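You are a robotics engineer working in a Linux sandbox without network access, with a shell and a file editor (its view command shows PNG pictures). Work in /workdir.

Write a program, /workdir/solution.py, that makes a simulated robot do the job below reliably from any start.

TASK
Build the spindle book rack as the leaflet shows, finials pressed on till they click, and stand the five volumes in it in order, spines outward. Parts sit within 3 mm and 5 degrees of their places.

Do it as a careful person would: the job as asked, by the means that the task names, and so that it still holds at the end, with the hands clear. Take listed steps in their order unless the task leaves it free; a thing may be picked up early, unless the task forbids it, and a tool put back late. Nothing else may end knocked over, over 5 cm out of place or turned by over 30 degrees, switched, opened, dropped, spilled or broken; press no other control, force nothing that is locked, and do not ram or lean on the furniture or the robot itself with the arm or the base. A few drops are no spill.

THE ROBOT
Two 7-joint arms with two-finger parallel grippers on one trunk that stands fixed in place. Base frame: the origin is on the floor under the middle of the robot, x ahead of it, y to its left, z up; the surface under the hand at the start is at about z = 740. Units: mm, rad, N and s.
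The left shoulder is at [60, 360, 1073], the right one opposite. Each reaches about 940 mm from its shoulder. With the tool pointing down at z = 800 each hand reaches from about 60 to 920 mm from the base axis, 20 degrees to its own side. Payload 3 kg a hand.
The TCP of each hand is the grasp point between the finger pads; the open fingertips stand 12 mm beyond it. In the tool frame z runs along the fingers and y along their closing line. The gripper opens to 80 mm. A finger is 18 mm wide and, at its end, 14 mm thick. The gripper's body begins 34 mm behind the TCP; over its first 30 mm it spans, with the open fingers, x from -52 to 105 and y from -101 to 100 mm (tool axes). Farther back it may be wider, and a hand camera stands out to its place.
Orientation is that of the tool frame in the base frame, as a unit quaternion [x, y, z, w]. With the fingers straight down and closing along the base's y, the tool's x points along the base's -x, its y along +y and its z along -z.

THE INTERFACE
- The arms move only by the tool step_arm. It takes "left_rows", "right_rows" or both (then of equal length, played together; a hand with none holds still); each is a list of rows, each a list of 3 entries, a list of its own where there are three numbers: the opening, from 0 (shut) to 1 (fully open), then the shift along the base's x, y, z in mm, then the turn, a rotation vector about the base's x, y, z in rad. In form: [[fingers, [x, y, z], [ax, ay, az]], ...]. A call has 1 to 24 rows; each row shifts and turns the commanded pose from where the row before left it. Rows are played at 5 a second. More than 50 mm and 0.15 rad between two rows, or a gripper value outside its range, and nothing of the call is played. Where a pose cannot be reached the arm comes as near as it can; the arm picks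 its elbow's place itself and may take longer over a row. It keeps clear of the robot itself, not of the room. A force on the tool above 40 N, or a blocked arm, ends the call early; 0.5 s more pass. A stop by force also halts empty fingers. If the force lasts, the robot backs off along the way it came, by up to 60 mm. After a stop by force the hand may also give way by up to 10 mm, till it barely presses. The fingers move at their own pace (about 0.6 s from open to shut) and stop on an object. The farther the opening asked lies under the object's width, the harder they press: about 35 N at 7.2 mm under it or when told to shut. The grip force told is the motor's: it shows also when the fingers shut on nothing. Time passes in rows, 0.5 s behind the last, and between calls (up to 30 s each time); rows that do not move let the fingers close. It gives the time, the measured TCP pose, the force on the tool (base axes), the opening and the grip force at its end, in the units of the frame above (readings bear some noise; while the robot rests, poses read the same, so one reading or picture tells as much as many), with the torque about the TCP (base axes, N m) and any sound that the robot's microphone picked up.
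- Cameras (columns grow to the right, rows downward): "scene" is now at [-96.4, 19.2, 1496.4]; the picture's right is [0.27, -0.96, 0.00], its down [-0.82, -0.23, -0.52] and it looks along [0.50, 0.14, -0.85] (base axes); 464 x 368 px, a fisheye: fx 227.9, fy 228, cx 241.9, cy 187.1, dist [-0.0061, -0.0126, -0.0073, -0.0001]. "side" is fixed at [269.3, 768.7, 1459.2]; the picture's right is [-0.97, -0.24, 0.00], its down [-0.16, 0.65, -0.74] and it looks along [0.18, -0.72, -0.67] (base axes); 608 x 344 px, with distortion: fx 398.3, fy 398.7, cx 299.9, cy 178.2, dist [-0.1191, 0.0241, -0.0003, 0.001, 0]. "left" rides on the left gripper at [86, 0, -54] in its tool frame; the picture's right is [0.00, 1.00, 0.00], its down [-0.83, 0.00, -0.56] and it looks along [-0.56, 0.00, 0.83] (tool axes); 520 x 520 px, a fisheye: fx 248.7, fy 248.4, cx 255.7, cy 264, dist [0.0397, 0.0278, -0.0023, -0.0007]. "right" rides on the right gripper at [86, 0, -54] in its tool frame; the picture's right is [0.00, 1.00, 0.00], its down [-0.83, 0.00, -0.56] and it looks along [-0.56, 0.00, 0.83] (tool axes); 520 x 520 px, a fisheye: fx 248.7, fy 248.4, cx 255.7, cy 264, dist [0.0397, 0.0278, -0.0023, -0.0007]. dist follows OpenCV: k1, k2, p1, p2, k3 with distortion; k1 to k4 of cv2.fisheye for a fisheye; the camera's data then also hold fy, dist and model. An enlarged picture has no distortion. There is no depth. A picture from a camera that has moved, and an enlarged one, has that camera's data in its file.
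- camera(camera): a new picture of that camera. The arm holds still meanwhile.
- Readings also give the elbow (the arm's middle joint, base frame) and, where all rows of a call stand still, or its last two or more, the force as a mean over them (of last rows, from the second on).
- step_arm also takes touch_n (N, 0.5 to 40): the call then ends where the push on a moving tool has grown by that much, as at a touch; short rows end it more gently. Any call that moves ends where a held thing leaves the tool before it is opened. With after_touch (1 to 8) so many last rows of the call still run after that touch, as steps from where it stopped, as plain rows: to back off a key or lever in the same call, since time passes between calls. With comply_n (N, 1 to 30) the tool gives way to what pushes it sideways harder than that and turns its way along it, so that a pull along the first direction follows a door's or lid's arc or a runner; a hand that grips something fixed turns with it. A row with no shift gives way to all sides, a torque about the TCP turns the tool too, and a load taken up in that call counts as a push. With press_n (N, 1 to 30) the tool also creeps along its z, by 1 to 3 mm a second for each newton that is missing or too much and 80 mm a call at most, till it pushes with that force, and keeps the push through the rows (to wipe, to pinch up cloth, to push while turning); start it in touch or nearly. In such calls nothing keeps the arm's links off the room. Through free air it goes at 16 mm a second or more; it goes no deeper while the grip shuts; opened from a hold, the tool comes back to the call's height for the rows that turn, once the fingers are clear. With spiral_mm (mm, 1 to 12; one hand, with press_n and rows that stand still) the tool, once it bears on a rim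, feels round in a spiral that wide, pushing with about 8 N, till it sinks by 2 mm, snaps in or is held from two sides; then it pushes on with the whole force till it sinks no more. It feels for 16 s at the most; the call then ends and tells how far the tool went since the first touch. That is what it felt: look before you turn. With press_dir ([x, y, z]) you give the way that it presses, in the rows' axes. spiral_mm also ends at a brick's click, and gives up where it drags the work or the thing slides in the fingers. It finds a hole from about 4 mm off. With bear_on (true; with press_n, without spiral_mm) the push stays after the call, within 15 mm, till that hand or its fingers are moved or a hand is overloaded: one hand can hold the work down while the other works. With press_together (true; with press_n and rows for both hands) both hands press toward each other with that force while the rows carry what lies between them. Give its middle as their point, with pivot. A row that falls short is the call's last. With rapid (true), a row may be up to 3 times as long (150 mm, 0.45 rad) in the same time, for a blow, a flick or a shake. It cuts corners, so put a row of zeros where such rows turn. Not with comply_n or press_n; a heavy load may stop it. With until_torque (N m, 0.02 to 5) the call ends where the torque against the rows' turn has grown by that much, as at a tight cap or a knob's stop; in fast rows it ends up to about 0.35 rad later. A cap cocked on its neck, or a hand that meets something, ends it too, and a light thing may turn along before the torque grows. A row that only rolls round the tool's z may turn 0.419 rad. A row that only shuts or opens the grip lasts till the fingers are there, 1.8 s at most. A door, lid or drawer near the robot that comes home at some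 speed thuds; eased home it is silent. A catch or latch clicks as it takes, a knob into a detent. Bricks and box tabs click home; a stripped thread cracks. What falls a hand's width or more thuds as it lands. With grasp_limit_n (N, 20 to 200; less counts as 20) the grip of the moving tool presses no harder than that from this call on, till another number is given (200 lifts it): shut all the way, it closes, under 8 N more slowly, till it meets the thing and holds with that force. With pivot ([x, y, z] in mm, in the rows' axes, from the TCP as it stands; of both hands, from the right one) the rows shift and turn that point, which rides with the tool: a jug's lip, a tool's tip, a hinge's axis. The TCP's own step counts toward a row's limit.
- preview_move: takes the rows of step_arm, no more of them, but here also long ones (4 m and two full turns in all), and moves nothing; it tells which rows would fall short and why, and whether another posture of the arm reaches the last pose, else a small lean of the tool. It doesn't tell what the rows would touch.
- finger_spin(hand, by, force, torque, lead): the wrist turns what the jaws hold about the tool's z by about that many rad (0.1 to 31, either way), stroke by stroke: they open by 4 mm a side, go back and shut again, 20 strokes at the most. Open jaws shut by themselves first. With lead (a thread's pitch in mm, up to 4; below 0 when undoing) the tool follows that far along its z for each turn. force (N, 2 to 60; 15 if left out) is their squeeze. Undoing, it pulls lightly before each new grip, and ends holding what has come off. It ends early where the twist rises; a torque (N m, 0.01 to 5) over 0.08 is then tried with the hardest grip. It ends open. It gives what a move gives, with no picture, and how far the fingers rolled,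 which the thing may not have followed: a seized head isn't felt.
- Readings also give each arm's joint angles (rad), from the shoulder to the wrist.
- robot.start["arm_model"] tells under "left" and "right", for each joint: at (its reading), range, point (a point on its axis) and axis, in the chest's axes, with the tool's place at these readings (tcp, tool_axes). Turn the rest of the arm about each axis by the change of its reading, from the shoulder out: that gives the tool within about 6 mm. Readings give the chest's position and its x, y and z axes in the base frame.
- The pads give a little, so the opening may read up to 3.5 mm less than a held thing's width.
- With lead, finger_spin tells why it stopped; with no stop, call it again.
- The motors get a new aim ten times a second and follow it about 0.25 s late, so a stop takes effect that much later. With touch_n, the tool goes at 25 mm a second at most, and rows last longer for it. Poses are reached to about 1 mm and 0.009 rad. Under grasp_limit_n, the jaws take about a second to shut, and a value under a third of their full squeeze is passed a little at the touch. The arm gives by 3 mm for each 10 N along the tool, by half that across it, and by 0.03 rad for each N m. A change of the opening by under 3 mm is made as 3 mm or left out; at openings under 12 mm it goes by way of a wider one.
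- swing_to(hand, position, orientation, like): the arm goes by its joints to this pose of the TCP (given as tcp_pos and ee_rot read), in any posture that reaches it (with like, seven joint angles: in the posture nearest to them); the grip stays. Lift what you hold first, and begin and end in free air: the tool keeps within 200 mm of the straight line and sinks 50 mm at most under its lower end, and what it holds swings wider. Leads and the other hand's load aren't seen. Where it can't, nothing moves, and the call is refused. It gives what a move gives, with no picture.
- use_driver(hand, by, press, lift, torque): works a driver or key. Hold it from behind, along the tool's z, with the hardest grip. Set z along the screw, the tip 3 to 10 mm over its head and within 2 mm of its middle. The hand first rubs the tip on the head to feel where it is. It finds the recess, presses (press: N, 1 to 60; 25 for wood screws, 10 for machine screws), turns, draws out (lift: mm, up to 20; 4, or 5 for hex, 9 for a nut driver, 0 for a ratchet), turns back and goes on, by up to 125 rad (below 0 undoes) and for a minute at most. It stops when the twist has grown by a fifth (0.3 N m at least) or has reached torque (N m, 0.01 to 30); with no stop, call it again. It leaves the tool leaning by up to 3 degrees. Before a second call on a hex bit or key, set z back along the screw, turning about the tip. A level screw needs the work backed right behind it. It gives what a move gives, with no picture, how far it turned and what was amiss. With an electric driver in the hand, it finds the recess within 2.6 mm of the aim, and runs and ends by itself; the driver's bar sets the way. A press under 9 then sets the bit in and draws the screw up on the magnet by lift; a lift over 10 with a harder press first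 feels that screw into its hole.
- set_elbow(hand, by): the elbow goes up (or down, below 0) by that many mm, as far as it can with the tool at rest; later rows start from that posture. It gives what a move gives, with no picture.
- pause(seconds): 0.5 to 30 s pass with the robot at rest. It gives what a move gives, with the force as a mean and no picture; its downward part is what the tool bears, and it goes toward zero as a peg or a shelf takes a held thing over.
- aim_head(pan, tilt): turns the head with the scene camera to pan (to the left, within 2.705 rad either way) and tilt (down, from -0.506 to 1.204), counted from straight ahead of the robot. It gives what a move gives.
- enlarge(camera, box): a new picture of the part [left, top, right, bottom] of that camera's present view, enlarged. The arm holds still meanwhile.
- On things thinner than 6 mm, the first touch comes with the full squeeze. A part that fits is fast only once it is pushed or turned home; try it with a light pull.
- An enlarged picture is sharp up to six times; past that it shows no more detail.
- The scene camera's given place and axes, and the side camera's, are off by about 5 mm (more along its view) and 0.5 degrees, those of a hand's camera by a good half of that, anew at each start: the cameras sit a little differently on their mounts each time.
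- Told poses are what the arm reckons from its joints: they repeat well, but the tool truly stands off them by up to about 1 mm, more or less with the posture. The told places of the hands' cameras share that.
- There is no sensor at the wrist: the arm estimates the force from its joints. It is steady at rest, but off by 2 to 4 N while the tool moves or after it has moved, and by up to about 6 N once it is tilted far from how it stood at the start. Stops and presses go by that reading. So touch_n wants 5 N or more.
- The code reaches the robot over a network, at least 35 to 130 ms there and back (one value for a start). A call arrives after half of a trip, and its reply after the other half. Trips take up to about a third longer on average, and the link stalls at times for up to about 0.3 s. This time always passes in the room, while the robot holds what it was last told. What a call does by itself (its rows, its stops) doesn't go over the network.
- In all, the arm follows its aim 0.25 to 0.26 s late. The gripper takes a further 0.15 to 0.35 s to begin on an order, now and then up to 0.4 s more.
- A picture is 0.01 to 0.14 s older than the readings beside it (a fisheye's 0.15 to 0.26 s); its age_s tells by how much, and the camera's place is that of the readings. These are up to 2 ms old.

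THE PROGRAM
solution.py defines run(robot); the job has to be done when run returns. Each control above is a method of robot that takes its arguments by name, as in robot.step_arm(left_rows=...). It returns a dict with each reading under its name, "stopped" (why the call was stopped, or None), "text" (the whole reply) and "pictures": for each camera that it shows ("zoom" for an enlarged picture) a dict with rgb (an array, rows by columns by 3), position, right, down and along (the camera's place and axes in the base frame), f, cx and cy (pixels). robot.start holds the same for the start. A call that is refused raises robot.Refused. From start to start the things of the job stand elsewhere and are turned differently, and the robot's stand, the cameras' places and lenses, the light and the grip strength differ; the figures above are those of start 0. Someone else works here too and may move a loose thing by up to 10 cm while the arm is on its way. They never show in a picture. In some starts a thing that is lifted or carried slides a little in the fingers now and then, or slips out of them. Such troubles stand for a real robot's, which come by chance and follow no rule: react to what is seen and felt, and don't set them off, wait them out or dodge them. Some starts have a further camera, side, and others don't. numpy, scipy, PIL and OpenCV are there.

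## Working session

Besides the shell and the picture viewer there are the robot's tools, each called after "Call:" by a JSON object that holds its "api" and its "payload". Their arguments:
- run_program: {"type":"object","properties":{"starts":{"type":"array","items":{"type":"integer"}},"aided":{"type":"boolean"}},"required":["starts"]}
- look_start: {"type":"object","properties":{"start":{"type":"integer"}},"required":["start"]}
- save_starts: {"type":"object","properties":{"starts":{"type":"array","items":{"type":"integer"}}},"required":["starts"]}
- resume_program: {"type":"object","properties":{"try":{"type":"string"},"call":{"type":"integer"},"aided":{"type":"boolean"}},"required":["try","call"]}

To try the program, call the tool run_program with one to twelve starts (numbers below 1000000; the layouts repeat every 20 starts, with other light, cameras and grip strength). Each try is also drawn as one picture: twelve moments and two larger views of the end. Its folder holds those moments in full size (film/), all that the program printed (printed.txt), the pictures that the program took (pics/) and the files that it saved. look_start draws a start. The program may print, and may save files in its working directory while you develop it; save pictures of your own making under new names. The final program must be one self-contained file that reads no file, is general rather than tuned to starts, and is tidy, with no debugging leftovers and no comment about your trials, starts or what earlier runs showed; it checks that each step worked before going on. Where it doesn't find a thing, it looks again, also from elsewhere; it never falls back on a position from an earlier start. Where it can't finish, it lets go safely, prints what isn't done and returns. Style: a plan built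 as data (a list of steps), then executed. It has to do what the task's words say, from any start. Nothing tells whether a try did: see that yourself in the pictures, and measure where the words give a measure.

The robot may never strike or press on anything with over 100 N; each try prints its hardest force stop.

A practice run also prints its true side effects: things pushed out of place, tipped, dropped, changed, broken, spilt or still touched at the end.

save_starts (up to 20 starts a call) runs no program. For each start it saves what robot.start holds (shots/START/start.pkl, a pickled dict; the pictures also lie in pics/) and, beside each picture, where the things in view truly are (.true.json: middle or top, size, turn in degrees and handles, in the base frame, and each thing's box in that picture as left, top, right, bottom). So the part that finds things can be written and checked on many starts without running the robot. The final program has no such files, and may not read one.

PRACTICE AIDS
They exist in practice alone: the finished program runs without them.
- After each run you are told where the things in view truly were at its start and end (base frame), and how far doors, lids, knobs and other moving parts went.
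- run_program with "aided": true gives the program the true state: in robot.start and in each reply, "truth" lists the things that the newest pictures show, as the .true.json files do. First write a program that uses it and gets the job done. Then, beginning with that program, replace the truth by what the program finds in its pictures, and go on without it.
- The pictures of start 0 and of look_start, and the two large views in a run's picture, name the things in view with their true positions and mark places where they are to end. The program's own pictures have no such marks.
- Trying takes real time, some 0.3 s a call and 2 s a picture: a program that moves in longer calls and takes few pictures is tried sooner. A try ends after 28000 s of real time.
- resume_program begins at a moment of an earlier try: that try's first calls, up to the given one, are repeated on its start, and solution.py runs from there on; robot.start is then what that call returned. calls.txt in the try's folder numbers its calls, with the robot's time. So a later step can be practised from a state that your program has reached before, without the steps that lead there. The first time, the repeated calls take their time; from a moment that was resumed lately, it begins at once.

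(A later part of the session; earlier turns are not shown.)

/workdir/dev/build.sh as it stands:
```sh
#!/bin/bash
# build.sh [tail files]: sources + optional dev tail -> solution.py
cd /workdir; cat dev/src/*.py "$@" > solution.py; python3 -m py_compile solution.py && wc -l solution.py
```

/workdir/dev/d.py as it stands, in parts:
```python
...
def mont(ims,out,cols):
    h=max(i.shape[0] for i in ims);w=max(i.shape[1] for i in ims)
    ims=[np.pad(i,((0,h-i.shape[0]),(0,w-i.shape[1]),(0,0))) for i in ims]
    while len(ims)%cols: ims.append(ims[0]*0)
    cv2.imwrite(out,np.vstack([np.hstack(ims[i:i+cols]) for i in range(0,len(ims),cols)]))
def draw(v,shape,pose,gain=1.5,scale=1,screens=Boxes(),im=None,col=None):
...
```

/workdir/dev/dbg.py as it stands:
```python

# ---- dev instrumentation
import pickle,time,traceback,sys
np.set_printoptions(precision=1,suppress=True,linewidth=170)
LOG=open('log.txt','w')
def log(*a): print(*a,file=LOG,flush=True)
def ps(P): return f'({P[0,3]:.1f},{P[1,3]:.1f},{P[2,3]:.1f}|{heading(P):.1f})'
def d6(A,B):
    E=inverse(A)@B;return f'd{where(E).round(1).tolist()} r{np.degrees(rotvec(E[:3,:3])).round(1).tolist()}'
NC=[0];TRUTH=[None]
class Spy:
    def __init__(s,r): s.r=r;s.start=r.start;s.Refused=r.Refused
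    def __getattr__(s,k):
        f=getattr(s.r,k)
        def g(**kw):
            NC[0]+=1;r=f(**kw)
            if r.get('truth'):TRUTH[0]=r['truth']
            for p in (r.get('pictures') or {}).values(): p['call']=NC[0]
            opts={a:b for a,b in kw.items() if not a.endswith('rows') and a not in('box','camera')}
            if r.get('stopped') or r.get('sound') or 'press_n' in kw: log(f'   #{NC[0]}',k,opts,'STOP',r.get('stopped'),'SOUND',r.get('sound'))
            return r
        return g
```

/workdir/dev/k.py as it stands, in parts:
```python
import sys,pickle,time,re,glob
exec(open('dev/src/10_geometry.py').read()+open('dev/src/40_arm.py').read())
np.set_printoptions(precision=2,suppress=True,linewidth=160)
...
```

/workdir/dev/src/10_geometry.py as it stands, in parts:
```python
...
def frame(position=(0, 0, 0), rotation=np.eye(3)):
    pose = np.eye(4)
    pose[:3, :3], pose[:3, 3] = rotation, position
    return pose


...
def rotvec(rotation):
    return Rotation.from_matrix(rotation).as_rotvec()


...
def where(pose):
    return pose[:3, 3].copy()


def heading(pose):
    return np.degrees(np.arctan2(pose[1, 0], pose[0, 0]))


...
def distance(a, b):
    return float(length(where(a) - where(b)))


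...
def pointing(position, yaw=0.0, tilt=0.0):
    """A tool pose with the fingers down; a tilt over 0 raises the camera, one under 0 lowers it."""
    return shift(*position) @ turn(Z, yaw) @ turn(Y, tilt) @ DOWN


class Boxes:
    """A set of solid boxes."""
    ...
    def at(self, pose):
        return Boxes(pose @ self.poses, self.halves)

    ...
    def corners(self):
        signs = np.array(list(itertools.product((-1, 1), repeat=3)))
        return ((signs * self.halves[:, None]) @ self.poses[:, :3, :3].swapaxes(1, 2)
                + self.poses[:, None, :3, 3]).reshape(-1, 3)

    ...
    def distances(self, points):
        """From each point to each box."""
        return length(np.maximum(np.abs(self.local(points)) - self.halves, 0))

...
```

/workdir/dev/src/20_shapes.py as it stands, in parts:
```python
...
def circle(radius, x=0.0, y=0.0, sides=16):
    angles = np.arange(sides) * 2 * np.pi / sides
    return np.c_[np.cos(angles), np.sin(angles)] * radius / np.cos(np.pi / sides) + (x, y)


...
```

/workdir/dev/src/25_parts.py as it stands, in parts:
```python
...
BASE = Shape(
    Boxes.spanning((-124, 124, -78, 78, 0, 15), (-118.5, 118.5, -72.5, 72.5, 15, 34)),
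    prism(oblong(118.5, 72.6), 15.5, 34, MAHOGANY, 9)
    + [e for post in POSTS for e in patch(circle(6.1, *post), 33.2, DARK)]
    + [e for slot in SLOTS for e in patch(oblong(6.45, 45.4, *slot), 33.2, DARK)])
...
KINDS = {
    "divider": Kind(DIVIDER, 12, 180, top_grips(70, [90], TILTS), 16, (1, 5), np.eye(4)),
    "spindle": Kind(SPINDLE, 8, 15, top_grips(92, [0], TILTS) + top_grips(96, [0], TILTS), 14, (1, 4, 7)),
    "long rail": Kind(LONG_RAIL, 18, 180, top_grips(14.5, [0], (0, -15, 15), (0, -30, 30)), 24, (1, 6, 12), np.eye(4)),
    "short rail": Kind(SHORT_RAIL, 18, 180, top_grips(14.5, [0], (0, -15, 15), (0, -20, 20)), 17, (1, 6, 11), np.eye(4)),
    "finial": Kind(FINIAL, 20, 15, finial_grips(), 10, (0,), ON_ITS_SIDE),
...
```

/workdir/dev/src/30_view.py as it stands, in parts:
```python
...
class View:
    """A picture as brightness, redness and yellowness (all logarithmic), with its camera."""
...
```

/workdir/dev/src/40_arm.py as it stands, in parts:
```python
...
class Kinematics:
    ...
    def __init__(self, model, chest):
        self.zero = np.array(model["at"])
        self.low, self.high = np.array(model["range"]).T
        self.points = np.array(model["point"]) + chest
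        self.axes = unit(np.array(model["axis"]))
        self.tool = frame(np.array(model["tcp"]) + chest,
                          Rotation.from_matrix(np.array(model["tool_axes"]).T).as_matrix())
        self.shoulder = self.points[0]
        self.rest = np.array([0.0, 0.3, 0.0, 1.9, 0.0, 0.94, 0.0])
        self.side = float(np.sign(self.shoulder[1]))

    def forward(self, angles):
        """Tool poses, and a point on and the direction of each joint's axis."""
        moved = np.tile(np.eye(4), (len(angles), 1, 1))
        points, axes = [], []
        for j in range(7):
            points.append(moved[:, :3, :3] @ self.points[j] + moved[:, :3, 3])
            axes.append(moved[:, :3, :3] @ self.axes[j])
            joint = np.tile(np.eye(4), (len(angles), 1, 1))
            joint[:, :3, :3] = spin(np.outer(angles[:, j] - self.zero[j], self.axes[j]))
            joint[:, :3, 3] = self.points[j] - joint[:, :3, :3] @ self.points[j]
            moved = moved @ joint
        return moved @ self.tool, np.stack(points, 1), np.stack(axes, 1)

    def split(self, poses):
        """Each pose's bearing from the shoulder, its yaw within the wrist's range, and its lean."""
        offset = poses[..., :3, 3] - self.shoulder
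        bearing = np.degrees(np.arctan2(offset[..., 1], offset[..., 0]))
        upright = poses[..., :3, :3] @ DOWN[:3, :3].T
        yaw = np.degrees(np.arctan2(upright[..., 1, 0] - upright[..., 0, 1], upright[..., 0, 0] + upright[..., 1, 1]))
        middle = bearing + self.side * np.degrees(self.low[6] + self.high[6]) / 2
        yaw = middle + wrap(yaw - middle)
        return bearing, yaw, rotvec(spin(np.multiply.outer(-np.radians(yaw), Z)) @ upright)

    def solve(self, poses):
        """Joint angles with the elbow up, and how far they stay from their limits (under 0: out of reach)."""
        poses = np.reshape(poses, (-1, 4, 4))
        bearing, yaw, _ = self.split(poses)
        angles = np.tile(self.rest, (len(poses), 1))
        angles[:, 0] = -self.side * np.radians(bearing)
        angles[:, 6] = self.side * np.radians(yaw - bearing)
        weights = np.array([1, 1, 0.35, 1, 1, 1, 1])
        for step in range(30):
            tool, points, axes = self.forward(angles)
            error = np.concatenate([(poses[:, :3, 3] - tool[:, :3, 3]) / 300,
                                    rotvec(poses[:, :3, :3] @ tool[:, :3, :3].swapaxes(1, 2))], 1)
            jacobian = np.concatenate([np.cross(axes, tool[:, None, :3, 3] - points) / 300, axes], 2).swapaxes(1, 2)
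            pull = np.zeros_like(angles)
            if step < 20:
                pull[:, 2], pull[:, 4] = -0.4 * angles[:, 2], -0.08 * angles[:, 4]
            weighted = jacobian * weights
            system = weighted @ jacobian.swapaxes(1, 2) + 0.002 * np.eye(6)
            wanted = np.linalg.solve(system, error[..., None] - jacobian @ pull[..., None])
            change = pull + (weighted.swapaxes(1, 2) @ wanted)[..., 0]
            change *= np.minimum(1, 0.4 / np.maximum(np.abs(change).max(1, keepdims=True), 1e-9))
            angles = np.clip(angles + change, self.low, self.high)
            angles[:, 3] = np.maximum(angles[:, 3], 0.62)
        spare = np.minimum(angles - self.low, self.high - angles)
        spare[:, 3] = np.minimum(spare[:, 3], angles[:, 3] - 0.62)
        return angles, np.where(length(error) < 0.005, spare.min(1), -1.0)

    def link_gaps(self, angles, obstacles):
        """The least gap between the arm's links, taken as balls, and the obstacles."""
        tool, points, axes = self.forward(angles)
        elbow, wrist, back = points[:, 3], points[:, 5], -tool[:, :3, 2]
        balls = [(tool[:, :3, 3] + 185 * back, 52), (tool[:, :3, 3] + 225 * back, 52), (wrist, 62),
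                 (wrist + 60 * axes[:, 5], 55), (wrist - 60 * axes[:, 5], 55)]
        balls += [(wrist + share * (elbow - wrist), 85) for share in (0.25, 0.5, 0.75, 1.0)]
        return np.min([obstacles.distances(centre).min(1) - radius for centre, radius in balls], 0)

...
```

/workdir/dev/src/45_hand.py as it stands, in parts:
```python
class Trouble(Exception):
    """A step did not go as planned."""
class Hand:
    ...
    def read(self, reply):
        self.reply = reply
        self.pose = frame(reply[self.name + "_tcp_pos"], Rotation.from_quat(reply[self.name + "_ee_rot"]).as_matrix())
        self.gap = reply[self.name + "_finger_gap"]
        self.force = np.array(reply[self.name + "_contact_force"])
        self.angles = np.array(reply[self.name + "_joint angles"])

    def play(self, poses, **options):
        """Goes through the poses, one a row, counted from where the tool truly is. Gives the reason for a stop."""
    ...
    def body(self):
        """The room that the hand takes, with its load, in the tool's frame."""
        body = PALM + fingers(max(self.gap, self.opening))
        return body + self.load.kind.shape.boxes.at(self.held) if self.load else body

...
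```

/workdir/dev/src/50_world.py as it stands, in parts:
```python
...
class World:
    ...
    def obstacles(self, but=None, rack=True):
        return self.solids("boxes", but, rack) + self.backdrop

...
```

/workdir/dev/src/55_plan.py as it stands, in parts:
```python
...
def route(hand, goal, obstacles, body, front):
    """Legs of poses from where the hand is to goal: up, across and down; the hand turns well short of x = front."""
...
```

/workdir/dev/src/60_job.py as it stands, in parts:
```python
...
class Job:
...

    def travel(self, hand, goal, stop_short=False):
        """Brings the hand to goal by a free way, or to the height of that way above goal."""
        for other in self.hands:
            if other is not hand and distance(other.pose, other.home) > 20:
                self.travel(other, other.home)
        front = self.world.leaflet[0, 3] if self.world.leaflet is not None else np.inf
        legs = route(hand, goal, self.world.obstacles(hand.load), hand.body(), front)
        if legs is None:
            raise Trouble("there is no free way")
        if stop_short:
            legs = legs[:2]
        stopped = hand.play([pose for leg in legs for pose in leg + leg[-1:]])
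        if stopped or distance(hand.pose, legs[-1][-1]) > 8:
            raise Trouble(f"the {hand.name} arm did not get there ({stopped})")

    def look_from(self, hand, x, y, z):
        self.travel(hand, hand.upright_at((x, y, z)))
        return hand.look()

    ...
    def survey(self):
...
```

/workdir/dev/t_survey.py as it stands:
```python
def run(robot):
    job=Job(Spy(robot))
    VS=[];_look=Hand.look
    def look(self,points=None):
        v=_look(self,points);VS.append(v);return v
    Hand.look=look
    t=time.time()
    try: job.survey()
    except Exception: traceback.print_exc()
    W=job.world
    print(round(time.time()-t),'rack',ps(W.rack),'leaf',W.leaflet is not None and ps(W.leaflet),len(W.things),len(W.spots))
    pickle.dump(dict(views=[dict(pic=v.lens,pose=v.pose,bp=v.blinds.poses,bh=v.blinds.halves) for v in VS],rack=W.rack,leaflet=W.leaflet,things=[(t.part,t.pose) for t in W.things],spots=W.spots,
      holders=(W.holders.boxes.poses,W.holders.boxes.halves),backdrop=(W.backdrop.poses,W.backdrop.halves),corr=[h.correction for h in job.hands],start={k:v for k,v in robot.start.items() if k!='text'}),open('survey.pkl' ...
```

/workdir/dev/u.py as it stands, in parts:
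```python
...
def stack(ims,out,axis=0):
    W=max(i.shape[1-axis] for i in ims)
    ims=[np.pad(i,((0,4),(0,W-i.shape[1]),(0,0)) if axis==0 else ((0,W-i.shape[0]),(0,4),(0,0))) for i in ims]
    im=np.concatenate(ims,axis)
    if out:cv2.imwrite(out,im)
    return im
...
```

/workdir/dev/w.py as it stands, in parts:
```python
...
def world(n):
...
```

View /workdir/tmp/o.png

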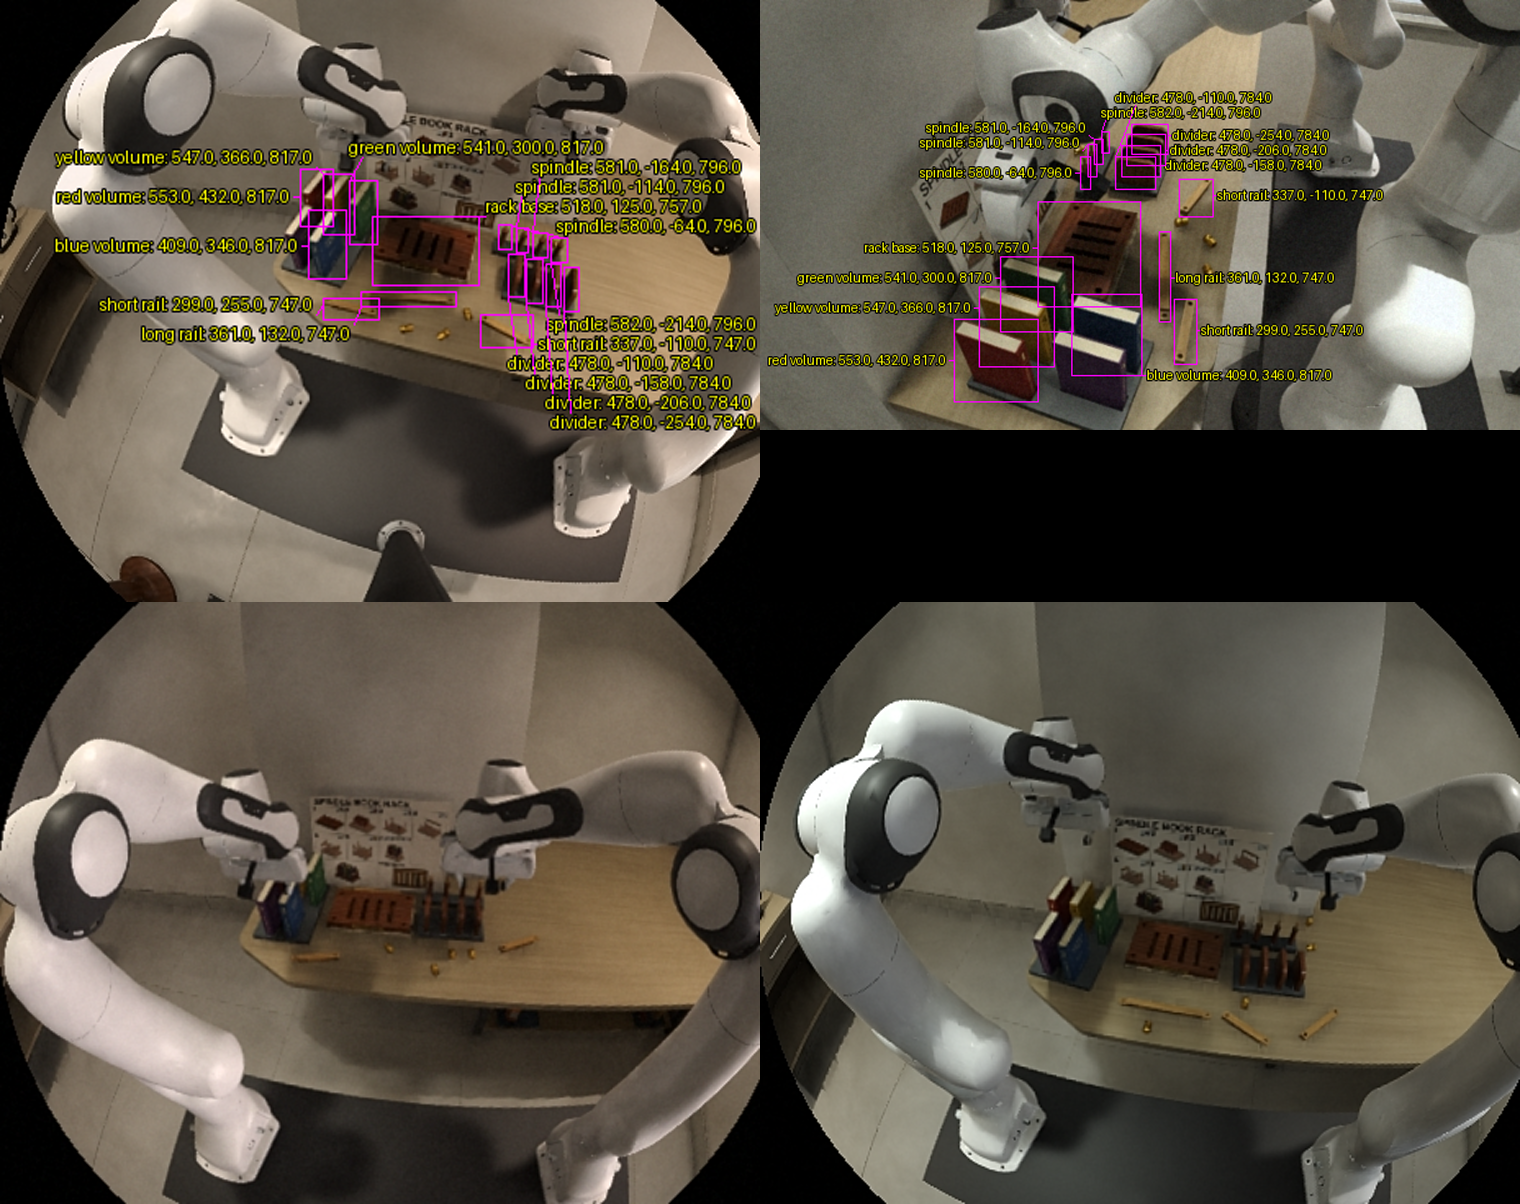

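```bash
cd /workdir; python3 - <<'E'
import re
p='dev/src/60_job.py';s=open(p).read()
a=s.index('    def travel');b=s.index('    def look_from')
s=s[:a]+'''    def move(self, hand, goal):
        """Brings the hand to goal by a free way."""
        front = self.world.leaflet[0, 3] if self.world.leaflet is not None else np.inf
        legs = route(hand, goal, self.world.obstacles(hand.load), hand.body(), front)
        if legs is None:
            raise Trouble("there is no free way")
        stopped = hand.play([pose for leg in legs for pose in leg + leg[-1:]])
        if stopped or distance(hand.pose, goal) > 8:
            raise Trouble(f"the {hand.name} arm did not get there ({stopped})")

    def park(self, hand):
        if distance(hand.pose, hand.home) > 20:
            self.move(hand, hand.home)

    def travel(self, hand, goal):
        """Brings the hand to goal, with the other one out of its way."""
        self.park(self.hands[hand is self.hands[0]])
        self.move(hand, goal)

'''+s[b:]
open(p,'w').write(s)
E
cat > tmp/t1.py <<'E'
import sys;sys.path.insert(0,'/workdir/dev')
from w import *
for n in range(20):
    W,hands=world(n);W0=World()
    print(n,[ (where(h.pose).round(), route(h,h.home,W0.obstacles(),h.body(),np.inf) is not None) for h in hands])
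E
python3 tmp/t1.py; dev/build.sh dev/dbg.py dev/t_survey.py
```

```text
1292 solution.pyTraceback (most recent call last):
  File "/workdir/tmp/t1.py", line 5, in <module>
    print(n,[ (where(h.pose).round(), route(h,h.home,W0.obstacles(),h.body(),np.inf) is not None) for h in hands])
                                      ~~~~~^^^^^^^^^^^^^^^^^^^^^^^^^^^^^^^^^^^^^^^^^
  File "<string>", line 1177, in route
  File "<string>", line 1165, in free
  File "<string>", line 760, in link_gaps
    return umr_minimum(a, axis, None, out, keepdims, initial, where)
ValueError: zero-size array to reduction operation minimum which has no identity
```

```bash
cd /workdir; python3 - <<'E'
p='dev/src/40_arm.py';s=open(p).read()
s=s.replace("obstacles.distances(centre).min(1) - radius","obstacles.distances(centre).min(1, initial=999) - radius")
s=s.replace('''        self.tool = frame(np.array(model["tcp"])''','''        self.twists = np.zeros((7, 4, 4))
        self.twists[:, :3, :3] = np.cross(np.eye(3), self.axes[:, None])
        self.twists[:, :3, 3] = np.cross(self.points, self.axes)
        self.tool = frame(np.array(model["tcp"])''')
a=s.index("        moved = np.tile(np.eye(4), (len(angles), 1, 1))");b=s.index("    def split")
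s=s[:a]+'''        turns = (angles - self.zero).T[..., None, None]
        twists = self.twists[:, None]
        joints = np.eye(4) + np.sin(turns) * twists + (1 - np.cos(turns)) * (twists @ twists)
        links = np.stack(list(itertools.accumulate(joints, np.matmul)), 1)
        points = (links[..., :3, :3] @ self.points[..., None])[..., 0] + links[..., :3, 3]
        return links[:, -1] @ self.tool, points, (links[..., :3, :3] @ self.axes[..., None])[..., 0]

'''+s[b:]
s=s.replace("rotvec(poses[:, :3, :3] @ tool[:, :3, :3].swapaxes(1, 2))], 1)","np.cross(tool[:, :3, :3], poses[:, :3, :3], axis=1).sum(2) / 2], 1)")
open(p,'w').write(s)
E
cat >> tmp/t1.py <<'E'
import time
h=hands[0];k=h.kinematics
print(k.forward(h.angles[None])[0][0],h.pose)
P=np.array([pointing((x,y,850),yaw,t) for x in (300,500,700,850) for y in (-300,0,200) for yaw in (0,90,180,-90) for t in (0,-30,40)])
t=time.time();a,s=k.solve(P);print(time.time()-t,len(P),(s>.1).sum())
t=time.time();a,s=k.solve(P[:2]);print(time.time()-t)
E
python3 tmp/t1.py; dev/build.sh dev/dbg.py dev/t_survey.py
```

```text
0 [(array([ 682., -158., 1011.]), True), (array([527., 279., 988.]), True)]
1 [(array([ 548., -254., 1005.]), True), (array([ 546.,  237., 1092.]), True)]
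2 [(array([ 660., -185., 1092.]), True), (array([ 485.,  292., 1072.]), True)]
3 [(array([ 573., -233.,  987.]), True), (array([ 587.,  337., 1062.]), True)]
4 [(array([ 522., -282., 1075.]), True), (array([ 542.,  269., 1081.]), True)]
5 [(array([ 503., -156., 1077.]), True), (array([488., 215., 988.]), True)]
6 [(array([ 568., -219., 1042.]), True), (array([ 526.,  305., 1088.]), True)]
7 [(array([ 625., -245., 1068.]), True), (array([ 532.,  324., 1085.]), True)]
8 [(array([ 488., -214.,  998.]), True), (array([ 590.,  163., 1005.]), True)]
9 [(array([ 610., -205., 1075.]), True), (array([606., 307., 989.]), True)]
10 [(array([ 590., -216., 1066.]), True), (array([603., 320., 996.]), True)]
11 [(array([ 556., -277.,  987.]), True), (array([ 586.,  247., 1043.]), True)]
12 [(array([ 564., -219., 1094.]), True), (array([ 586.,  261., 1056.]), True)]
13 [(array([ 555., -226., 1078.]), True), (array([ 491.,  307., 1025.]), True)]
14 [(array([ 621., -123., 1031.]), True), (array([ 526.,  288., 1018.]), True)]
15 [(array([ 567., -111., 1011.]), True), (array([509., 368., 997.]), True)]
16 [(array([ 576., -384.,  988.]), True), (array([ 633.,  240., 1058.]), True)]
17 [(array([ 508., -243., 1088.]), True), (array([524., 307., 997.]), True)]
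18 [(array([ 571., -239., 1001.]), True), (array([ 510.,  199., 1065.]), True)]
19 [(array([ 545., -216.,  995.]), True), (array([ 463.,  273., 1056.]), True)]
[[  -1.      0.     -0.    544.9 ]
 [   0.      1.      0.   -216.12]
 [   0.      0.     -1.    994.96]
 [   0.      0.      0.      1.  ]] [[  -1.     0.     0.   544.7]
 [   0.     1.     0.  -215.9]
 [   0.     0.    -1.   995.1]
 [   0.     0.     0.     1. ]]
0.011838197708129883 144 82
0.003170490264892578
1291 solution.py
```

Call:
{"api": "run_program", "payload": {"starts": [40,51]}}

```text
start 40: the program ran to its end; ended at 54 s after 36 calls; force stops 0; side effects: none; picture: runs/013_start40/film.png
truly, at the start (base frame, mm): rack base middle [518.0, 125.0, 757.0], turned -90.0 degrees; spindle middle [580.0, -64.0, 796.0], turned 1.0 degrees; spindle middle [581.0, -114.0, 796.0], turned 1.0 degrees; spindle middle [581.0, -164.0, 796.0], turned 1.0 degrees; spindle middle [582.0, -214.0, 796.0], turned 1.0 degrees; long rail middle [361.0, 132.0, 747.0], turned -78.0 degrees; short rail middle [299.0, 255.0, 747.0], turned 1.0 degrees; short rail middle [337.0, -110.0, 747.0], turned 163.0 degrees; divider middle [478.0, -110.0, 784.0], turned -90.0 degrees; divider middle [478.0, -158.0, 784.0], turned -90.0 degrees; divider middle [478.0, -206.0, 784.0], turned -90.0 degrees; divider middle [478.0, -254.0, 784.0], turned -90.0 degrees; red volume middle [553.0, 432.0, 817.0], turned -95.0 degrees; blue volume middle [409.0, 346.0, 817.0], turned -95.0 degrees; yellow volume middle [547.0, 366.0, 817.0], turned -95.0 degrees; green volume middle [541.0, 300.0, 817.0], turned -95.0 degrees
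truly, at the end (base frame, mm): rack base middle [518.0, 125.0, 757.0], turned -90.0 degrees; spindle middle [580.0, -64.0, 796.0], turned 1.0 degrees; spindle middle [581.0, -114.0, 796.0], turned 1.0 degrees; spindle middle [581.0, -164.0, 796.0], turned 1.0 degrees; spindle middle [582.0, -214.0, 796.0], turned 1.0 degrees; long rail middle [361.0, 132.0, 747.0], turned -78.0 degrees; short rail middle [299.0, 255.0, 747.0], turned 1.0 degrees; short rail middle [337.0, -110.0, 747.0], turned 163.0 degrees; divider middle [478.0, -110.0, 784.0], turned -90.0 degrees; divider middle [478.0, -158.0, 784.0], turned -90.0 degrees; divider middle [478.0, -206.0, 784.0], turned -90.0 degrees; divider middle [478.0, -254.0, 784.0], turned -90.0 degrees; red volume middle [553.0, 432.0, 817.0], turned -95.0 degrees; blue volume middle [409.0, 346.0, 817.0], turned -95.0 degrees; yellow volume middle [547.0, 366.0, 817.0], turned -95.0 degrees; green volume middle [541.0, 300.0, 817.0], turned -95.0 degrees
Traceback (most recent call last):
  File "solution.py", line 1286, in run
    try: job.survey()
         ~~~~~~~~~~^^
  File "solution.py", line 1247, in survey
    right, left = (self.tour(hand) for hand in self.hands)
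    ^^^^^^^^^^^
  File "solution.py", line 1247, in <genexpr>
    right, left = (self.tour(hand) for hand in self.hands)
                   ~~~~~~~~~^^^^^^
  File "solution.py", line 1242, in tour
    return views[::-1] + [self.look_from(hand, x + dx, y + dy, 1020) for dx, dy in stations]
                          ~~~~~~~~~~~~~~^^^^^^^^^^^^^^^^^^^^^^^^^^^^
  File "solution.py", line 1211, in look_from
    self.travel(hand, hand.upright_at((x, y, z)))
    ~~~~~~~~~~~^^^^^^^^^^^^^^^^^^^^^^^^^^^^^^^^^^
  File "solution.py", line 1208, in travel
    self.move(hand, goal)
    ~~~~~~~~~^^^^^^^^^^^^
  File "solution.py", line 1196, in move
    raise Trouble("there is no free way")
<run_path>.Trouble: there is no free way
27 rack (517.7,123.5,740.0|-90.4) leaf False 0 0

start 51: the program ran to its end; ended at 57 s after 38 calls; force stops 0; side effects: none; picture: runs/013_start51/film.png
truly, at the start (base frame, mm): rack base middle [766.0, 12.0, 757.0], turned -95.0 degrees; spindle middle [845.0, -160.0, 796.0], turned 0.0 degrees; spindle middle [845.0, -210.0, 796.0], turned 0.0 degrees; spindle middle [845.0, -260.0, 796.0], turned 0.0 degrees; spindle middle [845.0, -310.0, 796.0], turned 0.0 degrees; long rail middle [634.0, -32.0, 747.0], turned -98.0 degrees; short rail middle [569.0, -101.0, 747.0], turned 179.0 degrees; short rail middle [506.0, 39.0, 747.0], turned -175.0 degrees; divider middle [740.0, -169.0, 784.0], turned -86.0 degrees; divider middle [744.0, -216.0, 784.0], turned -86.0 degrees; divider middle [747.0, -264.0, 784.0], turned -86.0 degrees; divider middle [750.0, -312.0, 784.0], turned -86.0 degrees; red volume middle [813.0, 331.0, 817.0], turned -90.0 degrees; blue volume middle [677.0, 232.0, 817.0], turned -90.0 degrees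; yellow volume middle [813.0, 265.0, 817.0], turned -90.0 degrees; green volume middle [813.0, 199.0, 817.0], turned -90.0 degrees
truly, at the end (base frame, mm): rack base middle [766.0, 12.0, 757.0], turned -95.0 degrees; spindle middle [845.0, -160.0, 796.0], turned 0.0 degrees; spindle middle [845.0, -210.0, 796.0], turned 0.0 degrees; spindle middle [845.0, -260.0, 796.0], turned 0.0 degrees; spindle middle [845.0, -310.0, 796.0], turned 0.0 degrees; long rail middle [634.0, -32.0, 747.0], turned -98.0 degrees; short rail middle [569.0, -101.0, 747.0], turned 179.0 degrees; short rail middle [506.0, 39.0, 747.0], turned -175.0 degrees; divider middle [740.0, -169.0, 784.0], turned -86.0 degrees; divider middle [744.0, -216.0, 784.0], turned -86.0 degrees; divider middle [747.0, -264.0, 784.0], turned -86.0 degrees; divider middle [750.0, -312.0, 784.0], turned -86.0 degrees; red volume middle [813.0, 331.0, 817.0], turned -90.0 degrees; blue volume middle [677.0, 232.0, 817.0], turned -90.0 degrees; yellow volume middle [813.0, 265.0, 817.0], turned -90.0 degrees; green volume middle [813.0, 199.0, 817.0], turned -90.0 degrees
45 rack (764.9,10.7,740.0|-95.1) leaf (882.4,18.1,738.1|0.2) 20 399
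```

```bash
cd /workdir; cat > dev/sv.py <<'E'
from d import *
def load(f):
    d=pickle.load(open(f,'rb'));vs=[]
    for x in d['views']:
        v=View(x['pic'],np.eye(4),Boxes(x['bp'],x['bh']));v.pose=x['pose'];v.eye=where(v.pose);vs.append(v)
    d['vs']=vs;return d
def ps(P): return f'({P[0,3]:.1f},{P[1,3]:.1f},{P[2,3]:.1f}|{heading(P):.1f})'
def topmap(d,out=None,size=700):
    im=np.full((size,size*13//9,3),255,np.uint8);k=size/900
    def px(p): return np.stack([(650-p[...,1])*k,(1100-p[...,0])*k],-1).round().astype(np.int32)
    def bx(B,col):
        for i in range(len(B.poses)):
            c=B[i:i+1].corners();cv2.polylines(im,[cv2.convexHull(px(c))],True,col,1,cv2.LINE_AA)
    for s in d['spots']: cv2.circle(im,tuple(px(s).tolist()),1,(150,200,150),-1)
    bx(Boxes(*d['holders']),(90,90,90));bx(Boxes(*d['backdrop']),(200,150,150));bx(BASE.boxes.at(d['rack']),(0,0,160))
    C=dict(red=(0,0,255),blue=(255,0,0),yellow=(0,200,230),green=(0,160,0),purple=(160,0,160))
    for p,P in d['things']: bx(KINDS[p].shape.boxes.at(P),C.get(p.split()[0],(0,100,180)))
    if out: cv2.imwrite(out,im)
    return im
E
cat > tmp/t2.py <<'E'
import sys;sys.path.insert(0,'/workdir/dev')
from sv import *
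d=load('runs/013_start51/survey.pkl')
for p,P in d['things']: print(p,ps(P))
print([where(c) for c in d['corr']])
ims=[]
for v in d['vs']:
    if v.lens.get('model')=='fisheye':
        im=None
        for p,P in d['things']: im=draw(v,KINDS[p].shape,P,im=im) if p in('finial','long rail','short rail') else im
        ims.append(im)
ims.append(cv2.resize(topmap(d),(520,360)))
mont(ims,'tmp/o.png',4)
from w import *
W,hands=world(0);h=hands[0]
for z in (1020,1080):
  print([(r,round(h.kinematics.solve(pointing((60+r,-360,z)))[1][0],2)) for r in range(240,400,20)])
print(h.kinematics.low,h.kinematics.high)
E
python3 tmp/t2.py
```

```text
divider (749.7,-313.1,746.0|93.9)
divider (746.4,-265.2,746.0|93.9)
divider (743.1,-217.3,746.0|93.9)
divider (739.8,-169.4,746.0|93.9)
spindle (844.6,-311.1,748.0|90.1)
spindle (844.6,-261.1,748.0|90.1)
spindle (844.5,-211.1,748.0|90.1)
spindle (844.5,-161.1,748.0|90.1)
red volume (813.2,329.4,746.0|-90.2)
yellow volume (812.9,263.4,746.0|-90.2)
green volume (812.6,197.4,746.0|-90.2)
purple volume (677.0,297.0,746.0|-90.2)
blue volume (676.7,231.0,746.0|-90.2)
long rail (632.9,-33.2,739.9|82.4)
short rail (505.0,38.0,739.4|94.7)
short rail (568.2,-101.5,739.3|89.4)
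finial (621.5,-396.6,747.6|132.2)
finial (546.1,53.7,748.1|60.5)
finial (614.5,-241.7,747.9|146.4)
finial (741.0,-400.6,748.9|-150.8)
[array([-2.41, -0.07, -6.04]), array([-3.24,  0.25, -2.35])]
[(240, np.float64(0.01)), (260, np.float64(0.06)), (280, np.float64(0.1)), (300, np.float64(0.15)), (320, np.float64(0.2)), (340, np.float64(0.26)), (360, np.float64(0.31)), (380, np.float64(0.37))]
[(240, np.float64(0.15)), (260, np.float64(0.19)), (280, np.float64(0.23)), (300, np.float64(0.27)), (320, np.float64(0.32)), (340, np.float64(0.37)), (360, np.float64(0.42)), (380, np.float64(0.47))]
[-2.86 -1.73 -2.86  0.1  -2.86 -0.58 -3.65] [2.86 1.73 2.86 3.04 2.86 3.12 2.08]
```

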